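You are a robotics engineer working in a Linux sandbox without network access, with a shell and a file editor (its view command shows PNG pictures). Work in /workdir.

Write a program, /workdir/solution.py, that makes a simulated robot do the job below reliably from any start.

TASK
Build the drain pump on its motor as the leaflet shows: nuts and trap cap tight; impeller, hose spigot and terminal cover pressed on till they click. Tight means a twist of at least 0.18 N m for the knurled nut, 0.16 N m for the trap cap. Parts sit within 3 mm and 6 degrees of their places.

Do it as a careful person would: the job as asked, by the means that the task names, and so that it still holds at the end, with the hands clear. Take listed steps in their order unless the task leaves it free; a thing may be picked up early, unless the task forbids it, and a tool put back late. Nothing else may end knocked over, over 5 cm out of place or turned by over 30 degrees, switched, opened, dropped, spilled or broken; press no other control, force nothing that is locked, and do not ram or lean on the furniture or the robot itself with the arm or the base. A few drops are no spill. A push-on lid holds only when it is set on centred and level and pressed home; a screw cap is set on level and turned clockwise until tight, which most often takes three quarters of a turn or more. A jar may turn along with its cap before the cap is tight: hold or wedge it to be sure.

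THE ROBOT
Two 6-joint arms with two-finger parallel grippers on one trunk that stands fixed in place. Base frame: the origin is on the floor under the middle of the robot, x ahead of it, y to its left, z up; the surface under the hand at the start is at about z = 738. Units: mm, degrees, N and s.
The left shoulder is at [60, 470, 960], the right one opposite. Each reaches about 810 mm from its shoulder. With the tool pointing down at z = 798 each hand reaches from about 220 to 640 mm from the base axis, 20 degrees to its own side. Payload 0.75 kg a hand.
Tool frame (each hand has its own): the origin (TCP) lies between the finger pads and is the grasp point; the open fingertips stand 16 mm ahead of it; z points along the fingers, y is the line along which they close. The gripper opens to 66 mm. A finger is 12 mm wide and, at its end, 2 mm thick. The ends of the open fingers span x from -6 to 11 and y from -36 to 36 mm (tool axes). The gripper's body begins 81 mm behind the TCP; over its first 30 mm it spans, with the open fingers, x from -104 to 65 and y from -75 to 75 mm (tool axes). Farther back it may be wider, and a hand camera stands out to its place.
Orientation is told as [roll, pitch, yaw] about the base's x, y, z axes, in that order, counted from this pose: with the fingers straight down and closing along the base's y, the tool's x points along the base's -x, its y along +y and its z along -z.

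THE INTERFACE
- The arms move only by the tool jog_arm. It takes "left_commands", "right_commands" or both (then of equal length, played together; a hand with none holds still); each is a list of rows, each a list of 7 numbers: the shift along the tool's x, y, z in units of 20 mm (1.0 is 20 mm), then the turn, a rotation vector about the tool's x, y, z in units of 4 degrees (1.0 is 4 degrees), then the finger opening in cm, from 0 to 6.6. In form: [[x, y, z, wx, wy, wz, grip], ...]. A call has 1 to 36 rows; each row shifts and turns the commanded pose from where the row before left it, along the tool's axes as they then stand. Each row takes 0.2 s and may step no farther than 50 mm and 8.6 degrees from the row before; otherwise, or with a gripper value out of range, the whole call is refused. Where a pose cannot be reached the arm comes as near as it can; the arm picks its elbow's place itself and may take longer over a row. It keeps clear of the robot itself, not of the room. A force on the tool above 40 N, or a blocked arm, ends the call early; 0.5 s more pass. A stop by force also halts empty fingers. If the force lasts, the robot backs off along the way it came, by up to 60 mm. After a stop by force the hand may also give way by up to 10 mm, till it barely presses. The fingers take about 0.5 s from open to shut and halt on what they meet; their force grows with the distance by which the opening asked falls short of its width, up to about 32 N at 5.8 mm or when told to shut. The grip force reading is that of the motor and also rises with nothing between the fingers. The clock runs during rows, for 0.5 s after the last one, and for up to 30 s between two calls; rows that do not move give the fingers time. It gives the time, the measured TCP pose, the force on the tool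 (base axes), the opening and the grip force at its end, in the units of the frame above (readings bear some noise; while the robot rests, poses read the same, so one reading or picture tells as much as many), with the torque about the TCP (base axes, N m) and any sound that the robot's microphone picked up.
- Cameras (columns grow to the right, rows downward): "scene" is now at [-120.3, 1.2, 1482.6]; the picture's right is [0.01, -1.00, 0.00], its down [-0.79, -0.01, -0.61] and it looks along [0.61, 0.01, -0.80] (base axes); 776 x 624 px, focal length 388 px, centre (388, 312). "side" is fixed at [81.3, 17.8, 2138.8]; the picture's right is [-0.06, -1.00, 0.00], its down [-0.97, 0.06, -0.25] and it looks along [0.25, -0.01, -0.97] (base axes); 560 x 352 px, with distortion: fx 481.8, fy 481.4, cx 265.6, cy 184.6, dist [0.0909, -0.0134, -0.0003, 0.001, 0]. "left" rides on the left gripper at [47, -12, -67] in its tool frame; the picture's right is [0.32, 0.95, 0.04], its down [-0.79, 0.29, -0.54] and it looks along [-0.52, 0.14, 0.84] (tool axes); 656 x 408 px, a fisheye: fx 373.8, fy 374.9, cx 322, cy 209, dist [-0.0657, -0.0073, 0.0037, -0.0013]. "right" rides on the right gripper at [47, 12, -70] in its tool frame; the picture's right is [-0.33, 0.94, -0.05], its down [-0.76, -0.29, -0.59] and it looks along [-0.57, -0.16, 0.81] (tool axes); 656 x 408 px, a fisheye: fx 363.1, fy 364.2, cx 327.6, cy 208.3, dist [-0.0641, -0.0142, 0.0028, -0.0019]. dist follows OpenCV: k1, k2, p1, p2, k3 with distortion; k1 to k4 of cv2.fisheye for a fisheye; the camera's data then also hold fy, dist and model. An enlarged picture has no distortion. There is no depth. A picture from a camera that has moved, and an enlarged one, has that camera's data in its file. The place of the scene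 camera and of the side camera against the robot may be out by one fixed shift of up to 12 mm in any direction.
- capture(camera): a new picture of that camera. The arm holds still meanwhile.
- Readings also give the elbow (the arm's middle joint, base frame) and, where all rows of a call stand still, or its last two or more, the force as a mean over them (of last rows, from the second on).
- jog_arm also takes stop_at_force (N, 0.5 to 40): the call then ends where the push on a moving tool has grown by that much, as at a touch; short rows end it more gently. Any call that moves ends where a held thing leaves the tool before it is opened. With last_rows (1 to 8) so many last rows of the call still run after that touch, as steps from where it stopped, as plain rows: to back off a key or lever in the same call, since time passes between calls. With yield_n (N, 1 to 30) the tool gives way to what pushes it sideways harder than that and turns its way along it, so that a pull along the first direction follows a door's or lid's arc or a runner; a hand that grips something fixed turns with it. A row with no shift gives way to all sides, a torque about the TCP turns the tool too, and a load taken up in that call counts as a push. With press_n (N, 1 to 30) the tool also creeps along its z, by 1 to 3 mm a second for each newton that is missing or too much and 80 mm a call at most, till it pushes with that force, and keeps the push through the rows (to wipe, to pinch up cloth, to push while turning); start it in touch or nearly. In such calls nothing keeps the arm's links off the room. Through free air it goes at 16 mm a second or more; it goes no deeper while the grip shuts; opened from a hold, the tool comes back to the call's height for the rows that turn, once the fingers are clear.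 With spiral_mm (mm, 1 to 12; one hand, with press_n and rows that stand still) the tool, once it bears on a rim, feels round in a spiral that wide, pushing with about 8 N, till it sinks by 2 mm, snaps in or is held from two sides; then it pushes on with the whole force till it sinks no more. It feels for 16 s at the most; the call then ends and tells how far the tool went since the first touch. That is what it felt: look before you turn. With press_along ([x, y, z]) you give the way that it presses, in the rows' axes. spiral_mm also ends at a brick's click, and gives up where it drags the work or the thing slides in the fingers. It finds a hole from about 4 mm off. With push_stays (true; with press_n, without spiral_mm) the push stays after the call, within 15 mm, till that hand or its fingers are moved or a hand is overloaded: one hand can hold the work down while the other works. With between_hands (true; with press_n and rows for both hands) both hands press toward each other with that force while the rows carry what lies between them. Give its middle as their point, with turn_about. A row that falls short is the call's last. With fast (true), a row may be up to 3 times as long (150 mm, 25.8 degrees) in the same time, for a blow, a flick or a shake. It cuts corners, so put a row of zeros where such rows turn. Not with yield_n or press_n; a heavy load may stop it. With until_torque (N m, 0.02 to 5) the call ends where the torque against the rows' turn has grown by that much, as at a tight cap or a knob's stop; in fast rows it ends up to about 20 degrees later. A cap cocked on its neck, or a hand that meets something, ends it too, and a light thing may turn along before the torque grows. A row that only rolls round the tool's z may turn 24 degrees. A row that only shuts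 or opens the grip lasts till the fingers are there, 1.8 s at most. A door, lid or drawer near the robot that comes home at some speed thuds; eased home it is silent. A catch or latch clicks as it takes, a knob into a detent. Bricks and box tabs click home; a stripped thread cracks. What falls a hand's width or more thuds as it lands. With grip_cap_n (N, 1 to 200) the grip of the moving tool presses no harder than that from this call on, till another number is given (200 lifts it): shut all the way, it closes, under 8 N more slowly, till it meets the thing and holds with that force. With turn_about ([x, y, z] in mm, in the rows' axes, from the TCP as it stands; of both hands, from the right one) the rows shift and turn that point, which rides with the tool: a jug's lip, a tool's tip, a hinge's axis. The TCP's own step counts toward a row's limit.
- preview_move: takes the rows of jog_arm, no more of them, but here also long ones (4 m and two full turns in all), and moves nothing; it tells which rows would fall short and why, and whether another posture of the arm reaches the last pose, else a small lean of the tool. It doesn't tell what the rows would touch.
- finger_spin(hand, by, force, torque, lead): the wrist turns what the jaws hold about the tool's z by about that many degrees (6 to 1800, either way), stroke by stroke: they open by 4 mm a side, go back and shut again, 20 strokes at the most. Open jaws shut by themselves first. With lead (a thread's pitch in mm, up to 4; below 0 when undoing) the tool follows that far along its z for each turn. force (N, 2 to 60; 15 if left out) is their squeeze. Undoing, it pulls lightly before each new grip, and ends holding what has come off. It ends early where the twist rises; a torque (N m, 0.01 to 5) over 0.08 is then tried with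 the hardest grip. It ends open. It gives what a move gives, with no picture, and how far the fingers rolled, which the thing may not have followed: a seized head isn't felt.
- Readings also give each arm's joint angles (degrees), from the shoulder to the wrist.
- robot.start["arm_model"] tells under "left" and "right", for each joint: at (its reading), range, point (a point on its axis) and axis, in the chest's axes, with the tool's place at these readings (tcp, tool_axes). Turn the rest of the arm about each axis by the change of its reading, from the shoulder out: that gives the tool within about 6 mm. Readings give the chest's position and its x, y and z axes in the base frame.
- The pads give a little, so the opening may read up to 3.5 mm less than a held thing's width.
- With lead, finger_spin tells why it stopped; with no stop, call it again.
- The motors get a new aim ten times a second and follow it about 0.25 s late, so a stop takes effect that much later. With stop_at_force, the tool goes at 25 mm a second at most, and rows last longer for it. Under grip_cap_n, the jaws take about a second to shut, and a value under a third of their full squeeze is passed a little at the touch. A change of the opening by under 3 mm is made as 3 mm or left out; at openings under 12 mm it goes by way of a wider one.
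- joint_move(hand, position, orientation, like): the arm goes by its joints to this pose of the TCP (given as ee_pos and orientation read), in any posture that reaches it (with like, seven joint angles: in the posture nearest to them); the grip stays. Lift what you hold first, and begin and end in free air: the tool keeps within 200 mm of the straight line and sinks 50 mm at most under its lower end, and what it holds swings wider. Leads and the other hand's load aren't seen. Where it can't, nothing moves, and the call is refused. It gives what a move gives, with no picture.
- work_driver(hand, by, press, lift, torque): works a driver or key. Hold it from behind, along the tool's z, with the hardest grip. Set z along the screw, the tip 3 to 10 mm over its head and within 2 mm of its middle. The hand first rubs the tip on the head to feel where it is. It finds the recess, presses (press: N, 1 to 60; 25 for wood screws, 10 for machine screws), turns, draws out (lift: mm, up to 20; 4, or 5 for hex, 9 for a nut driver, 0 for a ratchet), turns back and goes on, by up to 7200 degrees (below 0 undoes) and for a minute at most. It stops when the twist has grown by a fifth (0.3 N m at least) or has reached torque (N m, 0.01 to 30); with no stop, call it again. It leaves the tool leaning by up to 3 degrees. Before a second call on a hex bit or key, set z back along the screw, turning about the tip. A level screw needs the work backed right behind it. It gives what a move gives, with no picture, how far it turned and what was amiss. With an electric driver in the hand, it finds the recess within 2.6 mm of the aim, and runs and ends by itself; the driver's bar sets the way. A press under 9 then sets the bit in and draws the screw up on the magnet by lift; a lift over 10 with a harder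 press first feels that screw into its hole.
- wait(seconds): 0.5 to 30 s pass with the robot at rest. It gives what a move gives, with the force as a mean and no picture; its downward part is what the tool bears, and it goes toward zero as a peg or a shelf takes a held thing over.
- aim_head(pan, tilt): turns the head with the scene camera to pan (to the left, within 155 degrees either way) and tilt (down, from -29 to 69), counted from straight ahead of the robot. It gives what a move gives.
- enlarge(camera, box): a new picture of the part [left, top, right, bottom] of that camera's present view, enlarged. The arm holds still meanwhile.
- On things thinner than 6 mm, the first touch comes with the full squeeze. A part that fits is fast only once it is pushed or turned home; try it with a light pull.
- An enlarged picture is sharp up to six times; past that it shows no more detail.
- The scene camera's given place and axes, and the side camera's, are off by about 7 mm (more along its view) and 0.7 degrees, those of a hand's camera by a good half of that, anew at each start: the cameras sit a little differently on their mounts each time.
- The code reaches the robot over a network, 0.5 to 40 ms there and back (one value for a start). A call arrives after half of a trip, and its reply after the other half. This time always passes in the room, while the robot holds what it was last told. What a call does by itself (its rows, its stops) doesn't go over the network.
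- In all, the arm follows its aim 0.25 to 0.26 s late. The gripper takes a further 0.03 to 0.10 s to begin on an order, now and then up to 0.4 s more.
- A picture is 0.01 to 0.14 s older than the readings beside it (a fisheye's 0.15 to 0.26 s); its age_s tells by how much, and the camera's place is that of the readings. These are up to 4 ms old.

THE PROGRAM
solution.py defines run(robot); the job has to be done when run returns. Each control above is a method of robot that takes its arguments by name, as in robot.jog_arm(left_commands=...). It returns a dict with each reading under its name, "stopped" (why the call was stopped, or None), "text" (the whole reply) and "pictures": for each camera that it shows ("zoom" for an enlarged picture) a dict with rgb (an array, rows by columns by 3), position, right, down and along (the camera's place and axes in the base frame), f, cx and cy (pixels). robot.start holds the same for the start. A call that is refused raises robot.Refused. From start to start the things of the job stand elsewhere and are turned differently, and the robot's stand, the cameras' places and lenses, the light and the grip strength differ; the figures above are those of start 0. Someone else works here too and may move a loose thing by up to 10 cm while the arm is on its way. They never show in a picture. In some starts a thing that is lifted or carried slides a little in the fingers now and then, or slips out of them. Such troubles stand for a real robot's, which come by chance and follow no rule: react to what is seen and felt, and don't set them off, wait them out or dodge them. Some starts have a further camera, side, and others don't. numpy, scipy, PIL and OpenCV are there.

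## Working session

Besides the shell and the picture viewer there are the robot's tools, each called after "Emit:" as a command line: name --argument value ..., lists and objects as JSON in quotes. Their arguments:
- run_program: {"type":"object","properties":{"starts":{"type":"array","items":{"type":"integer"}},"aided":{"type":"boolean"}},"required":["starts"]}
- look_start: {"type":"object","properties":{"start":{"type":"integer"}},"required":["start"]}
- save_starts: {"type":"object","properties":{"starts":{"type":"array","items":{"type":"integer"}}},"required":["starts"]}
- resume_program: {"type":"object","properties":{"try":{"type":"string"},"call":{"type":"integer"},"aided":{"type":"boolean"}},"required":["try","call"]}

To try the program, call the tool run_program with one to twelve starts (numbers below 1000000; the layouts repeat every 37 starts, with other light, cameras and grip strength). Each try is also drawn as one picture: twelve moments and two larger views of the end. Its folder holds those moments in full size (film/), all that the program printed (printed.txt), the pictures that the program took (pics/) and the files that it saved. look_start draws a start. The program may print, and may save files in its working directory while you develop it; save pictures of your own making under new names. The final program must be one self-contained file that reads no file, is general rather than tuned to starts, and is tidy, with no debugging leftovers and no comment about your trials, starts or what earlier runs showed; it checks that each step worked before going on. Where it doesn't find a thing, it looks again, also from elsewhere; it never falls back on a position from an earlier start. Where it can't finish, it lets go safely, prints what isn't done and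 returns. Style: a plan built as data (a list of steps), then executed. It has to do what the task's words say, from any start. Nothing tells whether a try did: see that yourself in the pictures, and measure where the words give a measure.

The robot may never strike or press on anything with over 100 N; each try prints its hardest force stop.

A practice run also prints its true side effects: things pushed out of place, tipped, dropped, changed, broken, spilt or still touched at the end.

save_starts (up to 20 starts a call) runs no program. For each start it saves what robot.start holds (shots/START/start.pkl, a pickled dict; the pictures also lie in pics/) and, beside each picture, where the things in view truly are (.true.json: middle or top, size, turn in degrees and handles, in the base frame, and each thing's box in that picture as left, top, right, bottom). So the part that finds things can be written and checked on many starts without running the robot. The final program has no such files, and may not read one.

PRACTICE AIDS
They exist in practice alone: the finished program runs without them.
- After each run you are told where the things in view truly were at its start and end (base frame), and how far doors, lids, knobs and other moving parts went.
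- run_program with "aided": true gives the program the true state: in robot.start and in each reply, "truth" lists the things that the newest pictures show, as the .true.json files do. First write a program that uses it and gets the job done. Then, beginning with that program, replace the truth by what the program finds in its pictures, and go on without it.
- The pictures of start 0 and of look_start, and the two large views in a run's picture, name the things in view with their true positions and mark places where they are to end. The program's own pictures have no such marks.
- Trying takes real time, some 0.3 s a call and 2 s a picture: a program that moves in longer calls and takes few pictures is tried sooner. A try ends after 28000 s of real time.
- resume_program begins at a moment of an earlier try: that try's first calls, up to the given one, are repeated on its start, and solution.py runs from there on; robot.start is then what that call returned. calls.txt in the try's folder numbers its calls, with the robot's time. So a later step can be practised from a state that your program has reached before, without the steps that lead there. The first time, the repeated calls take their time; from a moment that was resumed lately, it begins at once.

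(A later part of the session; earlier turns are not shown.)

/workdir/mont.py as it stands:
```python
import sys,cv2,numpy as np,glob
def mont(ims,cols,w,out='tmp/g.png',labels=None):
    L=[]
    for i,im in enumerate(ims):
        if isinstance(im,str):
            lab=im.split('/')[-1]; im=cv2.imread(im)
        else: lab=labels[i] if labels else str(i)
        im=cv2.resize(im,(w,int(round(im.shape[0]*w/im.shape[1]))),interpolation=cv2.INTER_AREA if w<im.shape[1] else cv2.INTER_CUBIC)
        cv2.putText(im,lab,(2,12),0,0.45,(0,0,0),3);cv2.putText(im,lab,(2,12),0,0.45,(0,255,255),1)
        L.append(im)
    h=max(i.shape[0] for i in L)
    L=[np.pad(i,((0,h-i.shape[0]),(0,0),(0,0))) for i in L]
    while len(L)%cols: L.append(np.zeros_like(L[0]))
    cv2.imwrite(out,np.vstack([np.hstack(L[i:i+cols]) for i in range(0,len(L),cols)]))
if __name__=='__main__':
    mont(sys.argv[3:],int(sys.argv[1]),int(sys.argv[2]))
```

```bash
cd /workdir && cat src/g_xfind.py devtail.py off.py; sed -n 280,294p src/i_job.py
```

```text
# ---------------------------------------------------------------- finding things

class Head:
    """The scene camera."""
    keys = ["head"]

    def __init__(self, robot, belief):
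        self.robot, self.belief, self.told = robot, belief, None
        belief.reset("head", 0, np.r_[8, 8, 11, [0.7 * DEG] * 3])

    def camera(self):
        return self.told @ twist(self.belief["head"])

    def look(self):
        """One picture of the whole table, put together from enlarged ones."""
        self.robot.aim_head(pan=0, tilt=53)
        self.robot.wait(seconds=0.5)
        picture = self.robot.capture(camera="scene")["pictures"]["scene"]
        whole = View(picture)
        self.told, (width, height) = whole.told, whole.size // 3 + 3
        bottom = int(min(whole.project(apply(inv(whole.told), (170, 0, 738)))[1], whole.size[1]))
        boxes = [[int(left), int(top), int(left + width), int(top + height)] for left in np.linspace(0, whole.size[0] - width, 3)
                 for top in (max(bottom - 1.5 * height, 0), bottom - height)]
        return stitched(picture, boxes[0][1], bottom, [self.robot.enlarge(camera="scene", box=box)["pictures"]["zoom"] for box in boxes])


def stitched(picture, top, bottom, tiles):
    """Those rows of the picture at three times its size, with the tiles laid over it."""
    result = dict(picture, f=3 * picture["f"], cx=3 * picture["cx"], cy=3 * (picture["cy"] - top),
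                  rgb=cv2.resize(picture["rgb"][top:bottom], None, fx=3, fy=3))
    for tile in tiles:
        k = result["f"] / tile["f"]
        move = [[k, 0, result["cx"] - 0.5 - k * (tile["cx"] - 0.5)], [0, k, result["cy"] - 0.5 - k * (tile["cy"] - 0.5)]]
        cv2.warpAffine(tile["rgb"], np.array(move), result["rgb"].shape[1::-1], result["rgb"], borderMode=cv2.BORDER_TRANSPARENT)
    return View(result)


class Chart:
    """A picture's colours laid out on the table's plane, a cell to a millimetre."""
    CORNER, SIZE, FARTHEST = np.array([150, -780]), (780, 1560), 860

    def __init__(self, bench, view, camera):
        self.bench, self.view, self.camera, self.eye = bench, view, camera, camera[:3, 3]
        cells = np.dstack([*np.indices(self.SIZE, np.float32) + self.CORNER[:, None, None], np.full(self.SIZE, bench.top)]).astype(np.float32)
        seen = cv2.transform(cells, inv(camera)[:3])
        pixels = view.project(seen).astype(np.float32)
        clear = (cv2.remap(view.free, pixels, None, cv2.INTER_NEAREST) > 0) & (seen[..., 2] < 2.2 * (self.eye[2] - bench.top))
        clear &= cells[..., 0] + (self.eye[0] - cells[..., 0]) * (835 - bench.top) / (self.eye[2] - bench.top) > 178
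        r, g, b = np.log(cv2.GaussianBlur(cv2.remap(view.rgb, pixels, None, cv2.INTER_LINEAR).astype(np.float32), (0, 0), 0.8) + 8).transpose(2, 0, 1)
        redness, warmth, light = r - g, (r + g) / 2 - b, np.maximum(r, g)
        middle = clear & (warmth > 0.15) & (np.abs(cells[..., 0] - 470) < 230) & (np.abs(cells[..., 1]) < 600)
        middle[0, 0] = True
        red, warm = np.median(redness[middle]), np.median(warmth[middle])
        plain = (middle & (np.abs(redness - red) < 0.12) & (np.abs(warmth - warm) < 0.2)).astype(np.float32)
        self.light = light - (cv2.blur(light * plain, (201, 201)) + 0.01 * np.median(light[middle])) / (cv2.blur(plain, (201, 201)) + 0.01)
        self.colours = np.select(
            [~clear, (b - r > 0.5) & (b - g > 0.22), (redness < -0.27) & (g - b > 0.12), redness > max(0.5, red + 0.27),
             (self.light < -0.75) & (warmth < 0.75 * warm) | (self.light < -1.3), warmth < 0.55 * warm, (warmth > warm + 0.45) & (self.light > -0.6)],
            [UNSEEN, BLUE, GREEN, RED, BLACK, PALE, YELLOW], WOOD).astype(np.uint8)
        self.wood, self.beyond = self.colours == WOOD, ~clear
        wide = cv2.morphologyEx(np.uint8(self.colours == BLACK), cv2.MORPH_OPEN, np.ones((1, 161)))
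        self.colours[wide > 0] = UNSEEN
        _, patches = cv2.connectedComponents(cv2.morphologyEx(np.uint8(self.wood), cv2.MORPH_OPEN, np.ones((41, 41))))
        boards = np.uint8(np.isin(patches, np.unique(patches[middle])) & (patches > 0))
        self.table = cv2.fillConvexPoly(boards, cv2.convexHull(cv2.findNonZero(boards)), 1) if boards.any() else boards

    def cell(self, points):
        """The cells in front of which these points appear."""
        rays = points - self.eye
        return np.round(self.eye[:2] + rays[..., :2] * (self.bench.top - self.eye[2]) / rays[..., 2:] - self.CORNER).astype(np.int32)

    def cover(self, thing):
        outline = cv2.convexHull(self.cell(thing.cloud())[:, ::-1].copy())
        hidden = cv2.dilate(cv2.fillConvexPoly(0 * self.colours, outline, 1), np.ones((5, 5)))
        if thing is self.bench.motor and self.bench.fallen:
            # What has fallen may lie on the base plate, so that counts as a part of the table.
            cells = np.argwhere(hidden)
            eye, points = (apply(inv(thing.pose()), p) / self.bench.scale for p in (self.eye, np.c_[cells + self.CORNER, np.full(len(cells), self.bench.top)]))
            heights = eye[2] + np.hstack([MOTOR.first_hit(eye, some) for some in np.array_split(points, 12)]) * (points[:, 2] - eye[2])
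            plate, hidden[tuple(cells.T)] = hidden > 0, heights > 6.2
            hidden = cv2.dilate(hidden, np.ones((7, 7)))
            self.wood |= plate & (hidden == 0) & (self.colours == PALE)
            self.colours[self.wood] = WOOD
        self.colours[(hidden > 0) & ~self.wood] = UNSEEN

    def shows(self, points):
        """The share of these points that are in open view."""
        cells = np.clip(self.cell(points), 0, np.subtract(self.SIZE, 1))
        return np.mean(self.colours[tuple(cells.T)] != UNSEEN)

    def taken(self, points):
        """Whether something that is not known to be there lies on the table under these points."""
        for thing in self.bench.things:
            self.cover(thing)
        outline = cv2.convexHull(np.int32(points[:, 1::-1] - self.CORNER[::-1]))
        strange = cv2.morphologyEx(np.uint8(~self.wood & (self.colours != UNSEEN)), cv2.MORPH_OPEN, np.ones((11, 11))) & self.table
        log("  taken", cv2.countNonZero(strange & cv2.dilate(cv2.fillConvexPoly(0 * strange, outline, 1), np.ones((15, 15)))), self.shows(points))  # dev
        return cv2.countNonZero(strange & cv2.dilate(cv2.fillConvexPoly(0 * strange, outline, 1), np.ones((15, 15)))) > 300

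    def blobs(self, kind, count):
        """The cells that look most like the middle of such a thing, with wood all round it."""
        size = min(int(1.3 * kind.model.radius + 0.35 * kind.model.height), 130)
        if kind.paint == [WOOD]:
            slope = np.hypot(cv2.Sobel(self.light, -1, 1, 0), cv2.Sobel(self.light, -1, 0, 1))
            inner = np.clip(slope - np.percentile(slope[self.wood], 97), 0, 0.3) * 10 * cv2.erode(np.uint8(self.wood), np.ones((15, 15)))
            # The block has a black sole, and the table's own corners look much like it.
            inner += 0.5 * (self.colours != UNSEEN) * cv2.morphologyEx(np.uint8(~self.wood), cv2.MORPH_TOPHAT, np.ones((75, 75)))
            inner *= cv2.erode(self.table | self.beyond, np.ones((21, 201)))
        else:
            inner = np.isin(self.colours, kind.paint[:1] + [colour for colour, *_ in kind.paint[1:]])
            widest = min(int(1.5 * size) + 20 | 1, 115)
            if kind.model is MOTOR:
                inner, widest = np.where(self.colours == PALE, 0.3, inner), 261
            inner = inner * cv2.morphologyEx(np.uint8(~self.wood), cv2.MORPH_TOPHAT, np.ones((widest, widest)))
        inner = inner * self.table
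        inner[self.FARTHEST - self.CORNER[0]:] = 0
        mass = cv2.blur(cv2.blur(np.float32(inner), (size, size)), (size, size))
        _, _, boxes, middles = cv2.connectedComponentsWithStats(cv2.dilate(np.uint8(inner > 0), np.ones((5, 5))))
        cells = [*np.argwhere((mass > 0.04) & (mass >= cv2.dilate(mass, np.ones((size // 2 | 1,) * 2)))),
                 *middles[(boxes[:, 2:4].max(1) > 0.6 * size) & (boxes[:, 2:4].max(1) < 2.6 * size), ::-1].astype(int)]
        merit, found = mass * cv2.blur(np.float32(self.wood | (self.colours == UNSEEN)), (2 * size + 50,) * 2) ** 2, []
        for cell in sorted(cells, key=lambda cell: -merit[tuple(cell)]):
            if merit[tuple(cell)] > 0.012 and all(norm(cell - other) > size / 3 for other in found):
                found.append(cell)
        return found[:count]

    def placed(self, kind, cell, axes):
        """The pose with these axes in which the thing rests on the table and appears at that cell."""
        middle = axes[:, 2] * kind.model.height * self.bench.scale / 2
        height = middle[2] - (kind.model.cloud @ axes[2]).min(initial=0) * self.bench.scale
        ray = np.r_[cell + self.CORNER, self.bench.top] - self.eye
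        return pose(self.eye + ray * (1 + height / ray[2]) - middle, axes)

    def match(self, kind, cell, axes, riders):
        """Slides the thing's painted outline round a cell. Gives the best likeness and the pose there."""
        size = math.hypot(kind.model.radius, kind.model.height / 2)
        step = int(size / 42) + 1
        half, play = int((1.25 * size + 9) / step), int((12 + 0.35 * size) / step)
        grid = (np.indices((2 * half + 1,) * 2).reshape(2, -1).T - half) * step + cell + self.CORNER
        where = self.placed(kind, cell, axes)
        nearest, paint = np.full(len(grid), np.inf), np.full(len(grid), WOOD)
        for part, offset in [(kind, np.eye(4))] + riders:
            eye, points = (apply(inv(where @ offset), p) / self.bench.scale for p in (self.eye, np.c_[grid, 0 * paint + self.bench.top]))
            share = part.model.first_hit(eye, points)
            hit = np.flatnonzero(share < nearest)
            nearest[hit], paint[hit] = share[hit], part.paint[0]
            for colour, normal, beyond in part.paint[1:]:
                paint[hit[(eye + share[hit, None] * (points[hit] - eye)) @ normal > beyond]] = colour
        paint = paint.reshape(2 * half + 1, -1)
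        rim = np.abs(cv2.distanceTransform(np.uint8(paint == WOOD), cv2.DIST_L2, 3) - 3.5) < 2.1
        rows, columns = (np.clip(at + step * np.arange(-half - play, half + play + 1), 0, most - 1) for at, most in zip(cell, self.SIZE))
        patch = self.colours[np.ix_(rows, columns)]
        layers = [(np.select([patch == WOOD, patch == UNSEEN], [0, -0.1], -0.8), rim / rim.sum())]
        layers += [(np.select([patch == WOOD, patch == UNSEEN, patch == colour], [0, 0.55, 1], 0.45), (paint == colour) / (paint != WOOD).sum())
                   for colour in np.unique(paint)[1:]]
        _, best, _, at = cv2.minMaxLoc(sum(cv2.matchTemplate(np.float32(seen), np.float32(shape), cv2.TM_CCORR) for seen, shape in layers))
        return best, self.placed(kind, cell + step * (np.array(at[::-1]) - play), axes)

    def sighting(self, kind, cell, riders=()):
        """The likeness and the pose of such a thing near that cell, by its colours and then by its edges."""
        guesses = []
        for rank, (tip, spin) in enumerate(kind.postures):
            full = 360 if tip % 180 else kind.period or 1
            turns = [rot(Z * yaw * DEG) @ rot(Y * tip * DEG) @ rot(Z * spin * DEG) for yaw in range(0, full, 15)]
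            if kind.paint == [WOOD]:
                guesses += [(0.6, self.placed(kind, cell, axes), rank, 11) for axes in turns]
            else:
                guesses += [(*guess, rank, 2.5) for guess in sorted((self.match(kind, cell, axes, list(riders)) for axes in turns), key=lambda guess: -guess[0])[:3]]
        least, results = max(0.5, max(guess[0] for guess in guesses) - 0.12), [(-math.inf, 0.0, None)]
        for likeness, where, rank, shift in guesses:
            if likeness > least:
                spread = spread_about(pose(Z * kind.model.height / 2, where[:3, :3].T), (shift, shift, 0), (0, 0, 6))
                start = self.bench.nominal(inv(self.camera) @ where)
                fit = self.view.find(kind.model, start, np.c_[spread, np.r_[inv(start)[:3, 3] * self.bench.doubt, 0, 0, 0]])
                found = self.camera @ fit.pose
                where = self.placed(kind, self.cell(apply(found, Z * kind.model.height / 2)), found[:3, :3])
                results.append((likeness + (fit.support - 0.3) * (fit.count / 150) ** 0.4 - (0.02 if kind in self.bench.fallen else 0.15) * bool(rank), likeness + fit.support, where))
        return max(results, key=lambda result: result[0])[1:]

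    def clutter(self):
        """Points on the fronts of the large things that stand on the table and are no part of the job."""
        wood = cv2.morphologyEx(np.uint8(self.wood), cv2.MORPH_OPEN, np.ones((25, 25)))
        table = cv2.erode(self.table, np.ones((81, 81)), borderValue=0)
        bulk = cv2.morphologyEx(np.uint8(~self.wood & (self.colours != UNSEEN)), cv2.MORPH_CLOSE, np.ones((9, 9)))
        bulk = cv2.morphologyEx(bulk, cv2.MORPH_OPEN, np.ones((25, 25))) & (cv2.blur(np.float32(self.colours == BLACK), (61, 61)) < 0.35)
        points = [np.zeros((0, 3))]
        for cell in np.argwhere((bulk & table)[::12, ::12]) * 12:
            foot = cell + self.CORNER
            way, far = unit(foot - self.eye[:2]), norm(foot - self.eye[:2])
            ray = tuple(np.clip(cell + np.outer(np.arange(-30, 620, 10), way), 0, np.subtract(self.SIZE, 1)).astype(int).T)
            if foot[0] > 480 and abs(foot[1]) < 660 and not bulk[ray][:3].all():
                length = 10 * np.argmax(np.r_[(wood & table)[ray][3:], 1])
                points.append([(*foot, z) for z in self.bench.top + np.arange(0, (self.eye[2] - self.bench.top) * length / (far + length) + 9, 18)])
        return np.vstack(points)

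    def ground(self):
        """A grid of places that lie well inside the table's edges."""
        cells = np.argwhere(cv2.erode(self.table, np.ones((61, 61)), borderValue=0)[::12, ::12]) * 12.0
        # The floor in front of the table may have its colour, but is darker.
        light, columns = cv2.blur(self.light, (9, 9)), np.arange(230, 1330, 8)
        steps = (np.clip(light[12:] - light[:-12], 0, 0.35) - 0.15) * (self.colours[12:] == WOOD)
        for slope in np.linspace(-0.2, 0.2, 81):
            rows = np.clip(np.arange(20, 260, 2)[:, None] + slope * (columns - 780), 0, None).astype(int)
            for row in 26 + 2 * np.flatnonzero(steps[rows, columns].sum(1) > 7):
                cells = cells[cells[:, 0] > row + slope * (cells[:, 1] - 780) + 36]
        return cells + self.CORNER


def take_stock(bench, eye, view, ruled_out=()):
    """Checks the known things against a picture, forgets those that are gone and looks for all that are missing."""
    chart, motor = Chart(bench, view, eye.camera()), bench.motor
    if motor.parent:
        motor.loosen((2, 2, 0), (0, 0, 1))
    if not motor.parent or chart.shows(motor.cloud()) > 0.75 and not bench.see(eye, view, motor, 0.4):
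        riders = [(thing.kind, inv(motor.pose()) @ thing.pose()) for thing in bench.things if thing.parent is motor]
        score, where = max([(0, None)] + [chart.sighting(motor.kind, cell, riders) for cell in chart.blobs(motor.kind, 4)], key=lambda found: found[0])
        for rock in (0, 1.5) if score > 1.1 else ():
            bench.rest(motor, where, 30, 5)
            motor.loosen((0, 0, rock), (rock, rock, 0))
            if bench.see(eye, view, motor):
                break
        else:
            raise Trouble("the motor is not in sight")
        chart = Chart(bench, view, eye.camera())
    for thing in sorted(bench.things, key=lambda thing: (thing.loose, -thing.kind.model.radius)):
        if thing.loose and chart.shows(thing.cloud()) > 0.75 and not bench.see(eye, view, thing, 0.4):
            bench.things.remove(thing)
        else:
            chart.cover(thing)
    for least in (1.4, 1.12):
        sightings = [(*chart.sighting(kind, cell), kind) for kind in KINDS.values() if bench.missing(kind)
                     for cell in chart.blobs(kind, (2 if least > 1.3 else 7) + 2 * bench.missing(kind))]
        for score, where, kind in sorted(sightings, key=lambda found: -found[0]):
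            if score > least and bench.missing(kind) and chart.shows(apply(where, kind.model.cloud)) > (0.3 if score > 1.45 else 0.7) \
                    and not any(other is kind and norm(place - where[:3, 3]) < 30 for other, place in ruled_out):
                thing = Thing(kind, bench)
                bench.things.append(thing)
                bench.rest(thing, where, 25, 6)
                if kind in bench.fallen and cKDTree(motor.cloud()).query(thing.cloud())[0].min() < 25:
                    thing.loosen((0, 0, 4), (5, 5, 0))
                bench.see(eye, view, thing, search=False)
                chart.cover(thing)
                log("found", kind.name, score, thing.middle(), tilt(where))  # dev
    return chart
import pickle,time,io,os,sys,types,traceback
np.set_printoptions(precision=2,suppress=True,linewidth=200)
DEV=types.SimpleNamespace(n=0,t=0,pic=0,file=None,truth=None,job=None,heads=set())
def log(*a):
    if DEV.file is None: DEV.file=open('log.txt','w')
    print('%d %.0f'%(DEV.n,DEV.t),*[round(float(x),2) if isinstance(x,(float,np.floating)) else x for x in a],file=DEV.file,flush=True)
def show(view,thing,fit,others,seen,before):
    if not hasattr(view,'im'):
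        DEV.pic+=1; view.no=DEV.pic; view.im=(255*(view.rgb[:,:,::-1]/255.)**.65).astype(np.uint8).copy()
        cv2.drawContours(view.im,cv2.findContours(1-view.free,cv2.RETR_LIST,cv2.CHAIN_APPROX_SIMPLE)[0],-1,(160,80,0),1)
    for p in view.samples(thing.model,fit.pose,others,9)[0]: cv2.circle(view.im,(int(p[0]*16),int(p[1]*16)),14,(0,255,0) if seen else (0,0,255),-1,cv2.LINE_AA,4)
    os.makedirs('v',exist_ok=True); cv2.imwrite('v/%03d.jpg'%view.no,view.im)
    log('  see',view.no,thing.kind.name,'ok' if seen else 'NO',fit.support,fit.count,(untwist(inv(before)@fit.pose)*[1,1,1,57.3,57.3,57.3]).round(1),'range',100*(norm(apply(fit.pose,Z*thing.kind.model.height/2))/norm(apply(before,Z*thing.kind.model.height/2))-1),type(thing.parent).__name__,round(norm(before[:3,3])))
class Spy:
    def __init__(s,r): s.r=r; s.start=r.start; s.Refused=r.Refused
    def __getattr__(s,k):
        def f(**kw):
            o=getattr(s.r,k)(**kw); DEV.n+=1; DEV.t=o.get('t',DEV.t); DEV.truth=o.get('truth') or DEV.truth
            odd={k:v for k,v in o.items() if v and not k.startswith(('left','right','chest','head')) and k not in('t','text','pictures','truth')}
            if odd: log('   !',k,odd)
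            head=o.get('text','').split('t: ')[0].strip() if k in('jog_arm','joint_move') else ''
            if head and head not in DEV.heads: DEV.heads.add(head); log('   !!',head[:300])
            return o
        return f
SHARED={**{('kind',k):v for k,v in KINDS.items()},**{('model',k):v.model for k,v in KINDS.items()}}
def checkpoint(job,name):
    class P(pickle.Pickler):
        def persistent_id(s,o):
            if isinstance(o,Spy): return 'robot'
            if isinstance(o,type) and globals().get(o.__name__) is o: return ('class',o.__name__)
            if isinstance(o,(Kind,Model)): return next(k for k,v in SHARED.items() if v is o)
    os.makedirs('cp',exist_ok=True)
    with open('cp/%s.pkl'%name,'wb') as f: P(f).dump((DEV.n,DEV.pic,job))
    log('CHECKPOINT',name,'call',DEV.n)
def restore(robot,path):
    class U(pickle.Unpickler):
        def persistent_load(s,k): return robot if k=='robot' else globals()[k[1]] if k[0]=='class' else SHARED[k]
    DEV.n,DEV.pic,job=U(open(path,'rb')).load()
    return job
NAMES={'pump motor':'motor','pump housing':'housing'}
def get_truth(job):
    T=job.robot.capture(camera='scene').get('truth') or []
    for t in T: t['name']=NAMES.get(t['name'],t['name'])
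    return T
def truth_report(job,step):
    T=DEV.truth or []
    m=[t for t in T if t['name'].endswith('motor')]
    if not m: return
    m=m[0]; s=m['size'][1]/185; M=upright([*m['centre'][:2],m['foot_top_z'][0]],m['yaw']*DEG)@pose([0,12.5*s,0])
    for t in T:
        c=apply(inv(M),t['centre'])/s-(*step.site,step.seat+KINDS[step.part].model.height/2)-np.array([5.8,12.8,0])*(step.part=='housing')
        if NAMES.get(t['name'],t['name'])==step.part and norm(c[:2])<50: log('  TRUTH',step.part,c.round(1),'tilt',t.get('tilt'),'yaw',t.get('yaw'),'motor',m['centre'][:2],m['yaw'])
def truth_moves(job):
    if not DEV.truth: return
    for t in get_truth(job):
        e=[th.middle()-t['centre'] for th in job.bench.things if th.kind.name==t['name'] and th.parent]
        if t['name'] in KINDS and min(map(norm,e),default=99)>(22 if t['name'] in('motor','housing') else 10): log('  MOVED',t['name'],t['centre'],'tilt',t.get('tilt'),'by',min(map(norm,e),default=None))
def spied(f):
    return lambda robot: f(Spy(robot))
def resumed(path,first,last=13):
    def g(robot):
        job=restore(Spy(robot),path.replace('startK','start'+os.getcwd().split('start')[-1]))
        if first=='p': job.attempt(job.arrange)
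        for i in range(0 if first=='p' else first,last):
            checkpoint(job,i); job.attempt(job.fit,PLAN[i])
        checkpoint(job,last); job.stand_down()
    return g
def guarded(f):
    def g(robot):
        try: f(robot)
        except Exception as e: log(traceback.format_exc(limit=-4)); print('EXC',repr(e)[:150])
    return g
def dump(view,thing,where,spread,others,search):
    if getattr(view,'dumped',0) or view.size[0]>1500: return
    view.dumped=1; os.makedirs('gd',exist_ok=True)
    names={id(k.model):n for n,k in KINDS.items()}
    pickle.dump(dict(png=cv2.imencode('.png',view.rgb)[1],f=view.f,centre=view.centre,told=view.told,free=cv2.imencode('.png',view.free)[1],where=where,spread=spread,others=[(names[id(m)],t) for m,t in others],parent=type(thing.parent).__name__),open('gd/%04d.pkl'%DEV.n,'wb'))
import sys,glob,os
sys.path.insert(0,'/workdir')
exec(''.join(open(f).read() for f in sorted(glob.glob('/workdir/src/*.py')))); exec(open('/workdir/devtail.py').read())
def log(*a): print(*a)
def load(run,cp): return restore(None,'/workdir/runs/%s/cp/%s.pkl'%(run,cp))
        self.survey()
        log("  motor", self.motor.pose()[:3, 3], heading(self.motor.pose()[:, 0]) / DEG)  # dev

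    def bring_near(self, steps):
        """Draws the motor within reach for these steps, after moving aside the parts that lie in its way."""
        sites = [step.site for step in steps]
        for _ in range(12):
            if self.planner.shortfall(self.motor.pose(), sites) <= 0:
                return
            pull = self.planner.pull(sites)
            if pull.in_the_way:
                self.set_aside(min(pull.in_the_way, key=lambda thing: norm(thing.middle() - pull.hold.arm.shoulder)), pull.goal, pull.swept)
            else:
                self.draw(pull)
        raise Trouble("the motor does not come within reach")
```

```bash
cd /workdir && cat src/b_vision.py | sed -n 60,234p; cat src/e_est.py | sed -n 30,71p
```

```text
            x, y, r0, z0, r1, z1 = self.cones.T
            k = (r1 - r0) / (z1 - z0)
            ex, ey, er = eye[0] - x, eye[1] - y, r0 + k * (eye[2] - z0)
            a = dx ** 2 + dy ** 2 - (k * dz) ** 2 + 1e-12
            b = ex * dx + ey * dy - er * k * dz
            gap = b * b - a * (ex ** 2 + ey ** 2 - er ** 2)
            root = np.sqrt(np.abs(gap))
            for t in ((-b - root) / a, (-b + root) / a):
                z = eye[2] + t * dz
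                best = np.minimum(best, np.where((gap > 0) & (t > 0) & ((z - z0) * (z - z1) <= 0), t, np.inf).min(1))
        for box in self.boxes:
            r = rot(Z * box[6])
            way = d @ r + 1e-12
            low, high = (box[0:6:2] - eye @ r) / way, (box[1:6:2] - eye @ r) / way
            near, far = np.minimum(low, high).max(1), np.maximum(low, high).min(1)
            best = np.minimum(best, np.where((near < far) & (near > 0), near, np.inf))
        return best

    def hides(self, eye, points):
        return self.first_hit(eye, points) < 1 - 0.25 / np.linalg.norm(points - eye, axis=1)


# ---------------------------------------------------------------- pictures and edge fitting

Fit = namedtuple("Fit", "pose information support count")


class View:
    """An undistorted picture. All poses in here are in the camera's frame."""
    BINS = 8

    def __init__(self, picture):
        self.rgb = picture["rgb"]
        self.f, self.centre = float(picture["f"]), np.array([picture["cx"], picture["cy"]], float) - 0.5
        u, _, vt = np.linalg.svd(np.c_[picture["right"], picture["down"], picture["along"]])
        self.told = pose(picture["position"], u @ vt)
        self.size = np.array(self.rgb.shape[1::-1])
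        self.free = np.ones(self.rgb.shape[:2], np.uint8)
        tone = cv2.GaussianBlur(self.rgb.astype(np.float32), (0, 0), 0.8)
        self.tone = np.sqrt((tone + 6) / (np.percentile(tone[::8, ::8], 90) + 30))
        self._distances = None

    def only_red(self, f):
        """A coarser copy with this focal length, in which all that is not red is plain."""
        size = np.round(self.size * f / self.f).astype(int)
        k, rgb = size[0] / self.size[0], cv2.resize(self.rgb, size, interpolation=cv2.INTER_AREA)
        red = np.clip((np.log(rgb + 8.0) @ (1, -1.3, 0.3) - 0.38) / 0.3, 0, 1)[..., None]
        (cx, cy), (right, down, along, position) = k * (self.centre + 0.5), self.told[:3].T
        copy = View(dict(rgb=red * rgb + (1 - red) * (20, 110, 110), f=k * self.f, cx=cx, cy=cy, right=right, down=down, along=along, position=position))
        copy.free = cv2.resize(self.free, size)
        return copy

    def project(self, points):
        return self.f * points[..., :2] / np.maximum(points[..., 2:], 1.0) + self.centre

    def ray(self, pixels):
        flat = (np.asarray(pixels, float) - self.centre) / self.f
        return np.concatenate([flat, np.ones_like(flat[..., :1])], -1)

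    def shows(self, points):
        uv = self.project(points)
        inside = (points[:, 2] > 5) & (uv > 3).all(1) & (uv < self.size - 4).all(1)
        uv = np.clip(uv, 0, self.size - 1).astype(int)
        return inside & (self.free[uv[:, 1], uv[:, 0]] > 0)

    def distances(self):
        """For each edge direction, the distance in pixels to the nearest clear edge, at half size."""
        if self._distances is None:
            half = cv2.resize(self.tone, None, fx=0.5, fy=0.5, interpolation=cv2.INTER_AREA)
            gx, gy = cv2.Sobel(half, -1, 1, 0), cv2.Sobel(half, -1, 0, 1)
            best = (gx ** 2 + gy ** 2).argmax(2)[..., None]
            gx, gy = (np.take_along_axis(g, best, 2)[..., 0] for g in (gx, gy))
            edge = cv2.Canny((gx * 1000).astype(np.int16), (gy * 1000).astype(np.int16), 170, 330, L2gradient=True) > 0
            angle = np.arctan2(gy, gx) / math.pi * self.BINS
            self._distances = 2 * np.stack([
                cv2.distanceTransform(np.uint8(~(edge & (np.abs(wrap(angle - k, self.BINS)) < 0.95))), cv2.DIST_L2, 3)
                for k in range(self.BINS)]).clip(0, 500)
        return self._distances

    def samples(self, model, where, others, spacing):
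        """Visible edge points of the model: pixels, normals and the pixels' change with a twist."""
        eye = inv(where)[:3, 3]
        points, tangents = model.edges(eye, spacing * norm(eye) / self.f)
        for test in [lambda p: ~self.shows(apply(where, p)), lambda p: model.hides(eye, p)] + [
                lambda p, m=m, t=inv(t): m.hides(t[:3, 3], apply(t @ where, p)) for m, t in others]:
            keep = ~test(points)
            points, tangents = points[keep], tangents[keep]
        seen = apply(where, points)
        uv = self.project(seen)
        along = unit(self.project(seen + 0.01 * tangents @ where[:3, :3].T) - uv)
        moves = [np.tile(axis, (len(points), 1)) for axis in (X, Y, Z)] + [np.cross(axis, points) for axis in (X, Y, Z)]
        moves = np.stack(moves, 1) @ where[:3, :3].T
        change = (self.project(seen[:, None] + 1e-4 * moves) - uv[:, None]) * 1e4
        return uv, np.c_[-along[:, 1], along[:, 0]], change

    def edges_across(self, uv, normals, reach, count=4):
        """The strongest edges along each normal: their offsets and weights."""
        steps = np.arange(-reach - 2, reach + 3, dtype=np.float32)
        along = np.c_[normals[:, 1], -normals[:, 0]]
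        strips = [cv2.remap(self.tone, ((uv + k * along)[:, None] + steps[None, :, None] * normals[:, None]).astype(np.float32),
                            None, cv2.INTER_LINEAR, borderMode=cv2.BORDER_REPLICATE) for k in (-2.5, -1, 1, 2.5)]
        mean = sum(strips) / 4
        slope = np.linalg.norm(mean[:, 2:] - mean[:, :-2], axis=2)
        slant = np.linalg.norm(strips[2] - strips[1], axis=2)[:, 2:-2]
        left, mid, right = slope[:, :-2], slope[:, 1:-1], slope[:, 2:]
        strength = np.where((mid > left) & (mid >= right) & (slant < 0.5 * mid + 0.01) & (mid > 0.03), mid, 0)
        offsets = steps[2:-2] + np.clip(0.5 * (left - right) / (left - 2 * mid + right - 1e-9), -0.5, 0.5)
        top = np.argsort(-strength, 1)[:, :count]
        strength = np.take_along_axis(strength, top, 1)
        return np.take_along_axis(offsets, top, 1), strength ** 2 / (strength ** 2 + 0.12 ** 2)

    def search(self, model, where, spread, others=(), tries=2500):
        """Likely poses round `where`; the columns of spread are twists of one standard deviation."""
        uv, normals, change = self.samples(model, where, others, 7)
        if len(uv) < 12:
            return where
        random = np.random.default_rng(0)
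        some = random.permutation(len(uv))[:220]
        uv, normals = uv[some], normals[some]
        change = np.einsum("nkc,kj->jnc", change[some], spread).reshape(spread.shape[1], -1)
        bins = np.round(np.arctan2(normals[:, 1], normals[:, 0]) / math.pi * self.BINS).astype(int) % self.BINS
        maps = self.distances()
        axes, gains, _ = np.linalg.svd(change / math.sqrt(len(uv)), full_matrices=False)
        crowd = random.normal(size=(tries, len(gains))) * 1.2
        crowd[0] = 0
        width = max(gains[0] * 0.3, 3.0)
        while True:
            at = ((uv.ravel() + crowd @ change) * 0.5 + 0.25).astype(np.int32)
            gap = maps[bins, at[:, 1::2].clip(0, maps.shape[1] - 1), at[:, 0::2].clip(0, maps.shape[2] - 1)]
            score = (1 / (1 + (gap / np.float32(width)) ** 2)).mean(1) - 0.002 * (crowd ** 2).sum(1)
            best = crowd[np.argsort(-score)[:30]]
            if width < 2.5:
                return where @ twist(spread @ best[0])
            jitter = random.normal(size=(30, 25, len(gains))) * np.minimum(0.45 * width / (gains + 1e-9), 0.6)
            jitter[:, 0] = 0
            crowd = (best[:, None] + jitter @ axes.T).reshape(-1, len(gains))
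            width *= 0.72

    def refine(self, model, where, spread, others=(), start=None, widths=(4.0, 2.0, 1.1)):
        """Least-squares fit of the model's edges to the picture's, with `where` and spread as the prior."""
        state = np.zeros(spread.shape[1])
        if start is not None:
            state = np.linalg.lstsq(spread, untwist(inv(where) @ start), rcond=None)[0]
        for width in widths:
            uv, normals, change = self.samples(model, where @ twist(spread @ state), others, 3 + 1.5 * width)
            if len(uv) < 12:
                return Fit(where, np.zeros((6, 6)), 0.0, 0)
            offsets, strength = self.edges_across(uv, normals, int(3 * width + 1))
            full = np.einsum("nkc,nc->nk", change, normals)
            slope, step = full @ spread, np.zeros(len(state))
            trust = min(1.0, 60 / len(uv)) / (0.6 * width) ** 2
            for _ in range(6):
                miss = offsets - (slope @ step)[:, None]
                near = strength * np.exp(-0.5 * (miss / width) ** 2)
                weights = near / (near.sum(1, keepdims=True) + 0.25)
                weight = trust * weights.sum(1)
                step += np.linalg.solve(slope.T @ (slope * weight[:, None]) + np.eye(len(state)),
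                                        trust * slope.T @ (weights * miss).sum(1) - state - step)
            state += step
        support = float(((np.abs(miss) < 1.6) * np.sqrt(strength)).max(1).mean())
        return Fit(where @ twist(spread @ state), full.T @ (full * weight[:, None]), support, len(uv))

    def find(self, model, where, spread, others=()):
        """The better of the fits that begin at the expected pose and at the searched one."""
        starts = [None, self.search(model, where, spread, others)]
        return max((self.refine(model, where, spread, others, start) for start in starts), key=lambda fit: fit.support)


def spread_about(frame, shifts, turns):
    """Twists of a model that is uncertain by shifts (mm) along and turns (degrees) about the axes
    of `frame`, a pose in the model's own frame."""
    axes, origin = frame[:3, :3].T, frame[:3, 3]
    columns = [np.r_[axis * size, 0, 0, 0] for axis, size in zip(axes, np.broadcast_to(shifts, 3)) if size]
    columns += [np.r_[np.cross(origin, axis), axis] * size * DEG for axis, size in zip(axes, np.broadcast_to(turns, 3)) if size]
    return np.array(columns).T
    def fade(self, key, share, deviation):
        at = self.slots[key]
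        self.state[at] *= share
        self.covariance[at] *= share
        self.covariance[:, at] *= share
        self.loosen(key, np.multiply(deviation, math.sqrt(1 - share ** 2)))

    def _slope(self, predict, keys):
        back, slope = inv(predict()), np.zeros((6, len(self.state)))
        for i in np.concatenate([self.slots[key] for key in keys]):
            self.state[i] += 1e-5
            slope[:, i] = untwist(back @ predict()) * 1e5
            self.state[i] -= 1e-5
        return slope

    def spread(self, predict, keys):
        """Twists of one standard deviation of a predicted pose."""
        slope = self._slope(predict, keys)
        sizes, axes = np.linalg.eigh(slope @ self.covariance @ slope.T)
        return axes * np.sqrt(np.maximum(sizes, 1e-12))

    def update(self, predict, keys, fit, size, blur=0.16):
        """Takes in the fitted pose of a model of this size that is true to `blur` mm, unless it contradicts the belief."""
        sizes, axes = np.linalg.eigh(fit.information)
        whiten, before = (axes * np.sqrt(np.maximum(sizes, 0))).T, self.state.copy()
        errors = blur * whiten @ np.c_[np.diag([0.5, 0.5, 1.0, *[0.7 / size] * 3]), np.r_[inv(fit.pose)[:3, 3] / size, 0, 0, 0]]
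        noise = np.eye(6) + errors @ errors.T
        for _ in range(4):
            slope = whiten @ self._slope(predict, keys)
            miss = whiten @ untwist(inv(predict()) @ fit.pose) + slope @ (self.state - before)
            weight = np.linalg.inv(slope @ self.covariance @ slope.T + noise)
            gain = self.covariance @ slope.T @ weight
            step = before + gain @ miss - self.state
            self.state += step
            if norm(slope @ step) < 30:
                break
        if miss @ weight @ miss > 45:
            self.state = before
            return False
        keep = np.eye(len(before)) - gain @ slope
        self.covariance = keep @ self.covariance @ keep.T + gain @ noise @ gain.T
        return True
```

```bash
cd /workdir && cat st.sh; ./st.sh 071_start53 11 90 'settle|stops so far' | cut -c1-190
```

```text
#!/bin/bash
# st.sh run step [lines] [exclude]
awk -v a="CHECKPOINT $2 " -v b="CHECKPOINT $(( $2 + 1 )) " '$0~a{f=1} $0~b{f=0} f' runs/$1/log.txt | grep -v -E "${4:-see .* ok|  at |settle|hop }" | tr -s ' ' | sed 's/^\([0-9]*\) [0-9]* /\1 /; s/ range.*//; s/\(\.[0-9]\)[0-9]\([] ]\)/\1\2/g' | cut -c1-130 | head -${3:-40}
1045 CHECKPOINT 11 call 1045
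1045 take trap cap right 0 0 (16, 56, 0, 0, 0, 0)
1049 see 145 trap cap ok 0.6 599 [-1.2 -0. 1.3 0. 0.1 -0. ]
1051 at [ 0.7 -0.0 0.0]
1052 width 50.6 51.9 22.3
1056 see 146 trap cap ok 0.7 244 [-0.3 -0. 0.9 -0.1 0.2 -0. ]
1056 held [-1.0 -0.0 22.6] [ -0.1 0.0 -57.3 ]
1056 see 146 housing ok 0.6 446 [ 0.3 0.4 0.2 0.1 -0.1 -0.2]
1056 see 146 motor ok 0.7 507 [-0. 0. -0. 0.1 -0.1 0.1]
1059 see 147 trap cap ok 0.8 247 [-0.1 0. 0.1 -0. -0. -0. ]
1059 held [-1.0 -0.0 22.6] [ -0.0 0.0 -57.3 ]
1059 see 147 housing ok 0.6 402 [-0.2 -0.4 0.2 -0. -0.1 0.1]
1059 see 147 motor ok 0.7 496 [-0. -0.1 0.3 0. 0. -0.1]
1063 lowered [-0.8 0.0 8.2] 2.9
1064 lowered [-0.9 0.1 8.1] 2.8
1065 lowered [-0.9 0.1 8.0] 2.7
1080 see 148 housing ok 0.7 372 [ 0.1 0.2 -0.1 -0.2 0. -0.2]
1080 see 148 motor ok 0.8 354 [ 0.3 -0. 0.2 -0.1 -0.1 -0.1]
1080 see 148 trap cap ok 0.7 303 [-0.4 -0.2 -0.7 -0.2 0.1 0. ]
1080 regrip [-0.1 -0.1 7.3] [-0.1 -0.2] [-0.5 0.2 3.6 ]
1083 see 149 housing ok 0.6 351 [-0.1 -0.1 0. -0.2 0.1 0. ]
1083 see 149 motor ok 0.7 509 [ 0.3 0. 0. -0. -0. -0. ]
1083 see 149 trap cap ok 0.6 312 [-0.2 0.2 -0. 0. 0. 0. ]
1083 regrip [-0.0 -0.0 7.1] [-0.1 -0.2] [-1.0 -0.7 2.5]
1113 see 150 housing ok 0.5 321 [ 3.4 2.6 0. 0. -0. -1. ]
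1113 see 150 motor NO 0.1 445 [-0.1 1.1 0.6 0.8 0.5 0. ]
1113 see 150 trap cap ok 0.7 305 [ 0.6 0.4 -2.7 -0. -0. -0. ]
1113 regrip [-0.2 -0.3 5.0] [-0.1 -0.2] [-1.4 -1.1 -3.4]
1120 see 151 housing ok 0.4 339 [ 0.5 0.7 -0.4 0.2 0.2 -0.1]
1120 see 151 motor NO 0.0 501 [ 0.3 1.3 -2.3 -0.7 0.3 1.4]
1120 see 151 trap cap ok 0.7 307 [ 0.2 0.4 -0.3 0.1 0. 0. ]
1120 regrip [-0.3 -0.0 4.9] [-0.0 -0.2 ] [0.0 0.5 1.5]
1125 twist -118.7 0.0 [ 0.3 0.2 18.8]
1129 twist -73.0 0.0 [ 0.4 -0.0 18.3]
1138 twist 42.3 0.0 [-0.0 0.2 17.2 ]
1141 twist 73.6 0.0 [-0.1 0.4 16.8]
1152 see 152 housing ok 0.5 356 [ 0.5 1. 0.2 -0.2 -0.1 2.8]
1152 see 152 motor NO 0.1 363 [-0.4 -0.9 -0. -1.4 -0. -0.7]
1152 see 152 trap cap ok 0.8 308 [ 0.1 -0.1 -3.7 -0.2 0. 0. ]
1152 regrip [-0.2 -0.4 1.5] [-0.1 -0.3] [-0.7 -0.4 1.6]
1155 see 153 housing ok 0.4 303 [ 0.4 0.1 -0.2 0.2 0.1 -0. ]
1155 see 153 motor NO 0.0 508 [-0.8 2.8 0.2 0.6 1. 0.1]
1155 see 153 trap cap ok 0.7 310 [-0.1 0.2 0.3 0.2 0.3 -0. ]
1155 regrip [-0.3 -0.1 1.5] [-0.2 -0.2] [-0.1 0.0 0.8]
1163 twist -76.8 0.0 [-0.0 0.1 15.7]
1164 twist -73.5 0.1 [ 0.0 0.2 15.7]
1165 twist -70.0 0.2 [-0.2 0.0 15.5]
1166 twist -67.1 0.2 [-0.2 0.0 15.5]
1172 see 154 housing ok 0.3 480 [-0.5 0.5 -0.2 0.3 0.1 -0. ]
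1172 see 154 motor NO 0.0 291 [ 0.2 0.7 -0.2 0.6 -0.8 -0.9]
1172 see 154 trap cap ok 0.7 351 [-0. 0.2 0.9 -0.1 0. 0. ]
1172 seated True [0.0 0.1 0.7] 0.26
1176 see 155 housing ok 0.4 512 [ 0.2 0.3 -0.6 0.5 -0.1 -2.5]
1176 see 155 motor NO 0.1 257 [ 0.4 -2.9 1.4 -1.1 -0.3 -0.8]
1176 see 155 trap cap ok 0.8 335 [-0.1 0. -0. 0.1 0.1 -0. ]
1176 seated True [-0.0 0.3 0.7] 0.19
1176 TRUTH trap cap [-0.8 0.6 0.3] tilt 0 yaw 116.0 motor [413.0, -147.0] 96.0
```

```bash
cd /workdir && for r in 064 065 066 068 069 070 071; do for d in runs/${r}_start*; do [ -f $d/log.txt ] && awk -v d=$d '/see .* housing ok/{h=$4} /see .* motor /{ if($4==h){n++; if($6=="NO"){k++; s=s" "$7"/"$8} else if(m==""||$7<m){m=$7}; if(c==""||$8<c)c=$8 } } END{if(n)print d,n,"no",k+0,"minsup",m,"mincount",c,substr(s,1,80)}' $d/log.txt; done; done
```

```text
runs/064_start15 2 no 0 minsup 0.8 mincount 394 
runs/064_start16 2 no 0 minsup 0.72 mincount 528 
runs/064_start18 2 no 0 minsup 0.67 mincount 409 
runs/064_start19 2 no 0 minsup 0.71 mincount 195 
runs/064_start48 2 no 0 minsup 0.75 mincount 709 
runs/064_start51 2 no 0 minsup 0.68 mincount 556 
runs/065_start37 2 no 0 minsup 0.69 mincount 275 
runs/065_start40 2 no 0 minsup 0.68 mincount 383 
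runs/065_start42 2 no 0 minsup 0.69 mincount 382 
runs/065_start44 2 no 0 minsup 0.74 mincount 426 
runs/065_start45 12 no 4 minsup 0.72 mincount 394  0.8/499 0.54/400 0.15/669 0.4/584
runs/065_start46 2 no 0 minsup 0.73 mincount 488 
runs/065_start49 2 no 0 minsup 0.67 mincount 276 
runs/068_start19 78 no 0 minsup 0.64 mincount 94 
runs/068_start38 76 no 0 minsup 0.63 mincount 54 
runs/068_start43 80 no 0 minsup 0.68 mincount 145 
runs/068_start45 74 no 0 minsup 0.66 mincount 84 
runs/068_start47 77 no 0 minsup 0.71 mincount 150 
runs/068_start54 80 no 0 minsup 0.56 mincount 133 
runs/071_start15 86 no 0 minsup 0.63 mincount 166 
runs/071_start39 89 no 1 minsup 0.66 mincount 73  0.38/455
runs/071_start50 82 no 1 minsup 0.69 mincount 152  0.65/436
runs/071_start52 42 no 0 minsup 0.66 mincount 186 
runs/071_start53 92 no 8 minsup 0.65 mincount 167  0.1/445 0.08/501 0.14/363 0.07/508 0.06/291 0.14/257 0.08/725 0.09/711
runs/071_start56 78 no 0 minsup 0.66 mincount 81 
```

```bash
cd /workdir && ./st.sh 071_start53 12 70 'settle|stops so far' | cut -c1-150
```

```text
1176 CHECKPOINT 12 call 1176
1176 take terminal cover right 20 90 (14, 22, 3.0, 0, 0, 0)
1180 see 156 terminal cover ok 0.6 461 [-0.2 -1. -0.4 -1.1 0.5 2.2]
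1182 at [0.7 0.7 0.7]
1183 width 32.5 33.4 22.2
1188 see 157 terminal cover ok 0.5 233 [ 1.4 4.4 4.5 -3.7 -0.5 -2. ]
1188 held [ 1.0 -1.1 15.9] [-23.2 0.4 -52.3]
1188 see 157 housing ok 0.4 118 [-1.3 -1.3 -1. 0.4 0.1 2.5]
1188 see 157 motor NO 0.0 725 [ 1.4 0.6 -0.6 -0.6 -0.7 -0.4]
1191 see 158 terminal cover ok 0.5 246 [ 0.3 -1.1 0.1 -8. -0.5 0.3]
1191 held [ 1.9 -1.3 15.3] [-30.0 0.6 -48.8 ]
1191 see 158 housing ok 0.4 182 [-0.5 0.4 0.7 -0.1 0.1 -1.4]
1191 see 158 motor NO 0.0 711 [-0.5 1.2 3.4 1.1 -0.3 0.3]
1197 lowered [ 0.8 -0.0 2.6] 1.55
1198 lowered [ 3.1 0.0 -2.7] -4.25
1199 push 4 [ 1.9 -1.3 1.2] [6.5, 8.7, 9.5]
1200 push 6 [ 1.7 0.8 -3.6 ] [1.3, 0.9, 12.0]
1201 push 8 [ 6.7 2.4 -19.2] [6.3, 9.1, 6.3]
1202 push 10 [ 9.2 3.2 -26.9] [13.5, 15.9, 19.8]
1203 push 12 [ 9.2 3.0 -27.2] [13.2, 14.8, 28.7]
1204 TROUBLE the terminal cover does not click
1205 MOVED check valve [367.0, -104.0, 838.0] tilt 0 by 62.84
1205 MOVED knurled nut [427.0, -101.0, 843.0] tilt 0 by 35.71
1205 MOVED knurled nut [437.0, -191.0, 843.0] tilt 0 by 50.02
1205 MOVED knurled nut [345.0, -156.0, 843.0] tilt 0 by 52.82
1205 MOVED hose spigot [367.0, -103.0, 850.0] tilt 0 by 63.68
1205 MOVED terminal cover [408.0, -74.0, 765.0] tilt 80 by 28.19
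1218 see 159 motor NO 0.1 468 [-3.7 -1.1 0.8 0.4 -0.4 1.6]
1218 see 159 motor ok 0.7 357 [-0.1 -0.1 -0.2 0. 0. -0. ]
1218 see 159 rotor block ok 0.8 94 [-0.1 0.1 -0. 0.2 -0.1 0.2]
1223 see 160 motor ok 0.8 307 [ 0.3 0.3 -0.5 -0.2 -0.3 -0. ]
1226 see 161 housing ok 0.6 242 [ 0. 0.3 -0.2 0.6 -0.2 -0.4]
1226 see 161 motor ok 0.8 244 [-0.2 -0. -0.3 0.2 0. 0.1]
1226 see 161 terminal cover ok 0.5 87 [-3.4 1.2 -8.3 3.3 3.5 -1.1]
1226 seated True [-2.4 1.7 -6.5] 3.67
1230 see 162 housing ok 0.7 329 [ 0.7 -0.1 -0.5 -0.2 -0.3 0.1]
1230 see 162 motor ok 0.7 434 [ 0.1 0.2 -0.3 0.3 -0. -0.1]
1230 see 162 terminal cover ok 0.5 144 [-0.5 -1.1 -1.5 0.2 1.2 -0.4]
1230 seated True [-2.6 1.4 -6.9 ] 4.17
1230 mend terminal cover [-2.6 1.4 -6.9 ] 270
1230 take terminal cover right -20 270.0 (14, 22, 3.0, 0, 0, 0)
1234 see 163 terminal cover ok 0.5 278 [-1.9 -3.8 -1.7 -2.1 1.6 1.1]
1237 at [ 1.6 -0.8 -4.0]
1238 width 26.7 33.4 23.0
1238 TROUBLE the fingers did not close on the terminal cover
1252 see 164 motor ok 0.7 357 [-0.2 -0.3 -0.1 0.1 0.1 -0. ]
1252 see 164 rotor block ok 0.8 94 [-0.1 0.1 0. 0.3 -0.2 0.2]
1257 see 165 motor ok 0.8 389 [-0. 0.5 -0.4 0. -0.1 0. ]
1260 see 166 housing ok 0.6 180 [-0.1 -0.6 -0.7 -0.8 -0.1 0.2]
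1260 see 166 motor ok 0.8 702 [ 0.1 0.3 -0.2 0.4 0. -0.1]
1260 see 166 terminal cover NO 0.4 225 [-2.3 1.8 9.3 -2.5 -1.7 0.2]
1260 see 166 terminal cover ok 0.6 164 [-4.8 4.4 -1.7 1. -4.4 0. ]
1260 seated True [-4.3 4.3 2.8] 14.29
1264 see 167 housing ok 0.6 291 [ 0.3 0.3 0.2 0.5 -0. -0.3]
1264 see 167 motor ok 0.7 389 [ 0.1 0.2 -0.1 0. -0.1 0.1]
1264 see 167 terminal cover NO 0.3 161 [ 1.3 0.5 -1.7 7.5 -4.1 2.3]
1264 see 167 terminal cover ok 0.6 204 [ 6.3 6.2 -9.3 7.6 7.2 -1.4]
1264 seated True [ 6.0 6.3 -0.5] 10.4
1264 mend terminal cover [ 6.0 6.3 -0.5] 270
1264 take terminal cover right -20 270.0 (14, 22, 3.0, 0, 0, 0)
1268 see 168 terminal cover ok 0.3 320 [-1.4 2.7 -0.1 -3.6 -1.7 0.2]
1268 TROUBLE the way is out of reach
1282 see 169 motor ok 0.7 352 [-0. -0.4 -0.1 0. 0.1 0. ]
1282 see 169 rotor block ok 0.8 94 [ 0. 0.1 -0.1 0.2 -0.1 0.1]
1287 see 170 motor ok 0.8 278 [ 0.2 0.2 -0.6 -0.2 -0.1 0. ]
1290 see 171 housing ok 0.6 160 [-0.3 0.3 1.2 0. 0.4 -0.1]
1290 see 171 motor ok 0.7 422 [-0. -0. -0.5 0.2 -0.1 0. ]
1290 see 171 terminal cover NO 0.3 162 [-1.5 -0.1 -3. -1.6 -7.5 2.1]
1290 see 171 terminal cover ok 0.7 177 [ -4.9 -1. -13.1 8.3 -5.5 -0.4]
1290 seated True [-5.0 -3.1 2.6] 21.63
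```

```bash
cd /workdir && cat pic.sh; for s in 15 50 39; do grep "see .* terminal cover ok" runs/071_start$s/log.txt | tail -1 | cut -c1-60; done; python mont.py 5 300 runs/071_start53/v/161.jpg runs/071_start53/v/162.jpg $(for s in 15 50 39; do n=$(grep "see .* terminal cover ok" runs/071_start$s/log.txt | tail -1 | awk '{print $4}'); printf "runs/071_start$s/v/%03d.jpg " $n; done)
```

```text
#!/bin/bash
# pic.sh run call -> the picture file of that call
k=$(awk -v n=$2 '$1+0<=n && ($4=="enlarge"||$4=="capture")' runs/$1/calls.txt | wc -l)
ls runs/$1/pics/*.png | grep -v /000_ | sort -t/ -k4 -n | sed -n ${k}p
1209 1652   see 158 terminal cover ok 0.64 315 [ 1.4  0.9 -0
1107 1503   see 150 terminal cover ok 0.67 325 [-0.1  0.4  0
1020 1411   see 150 terminal cover ok 0.71 327 [ 0.1 -0.1 -0
```

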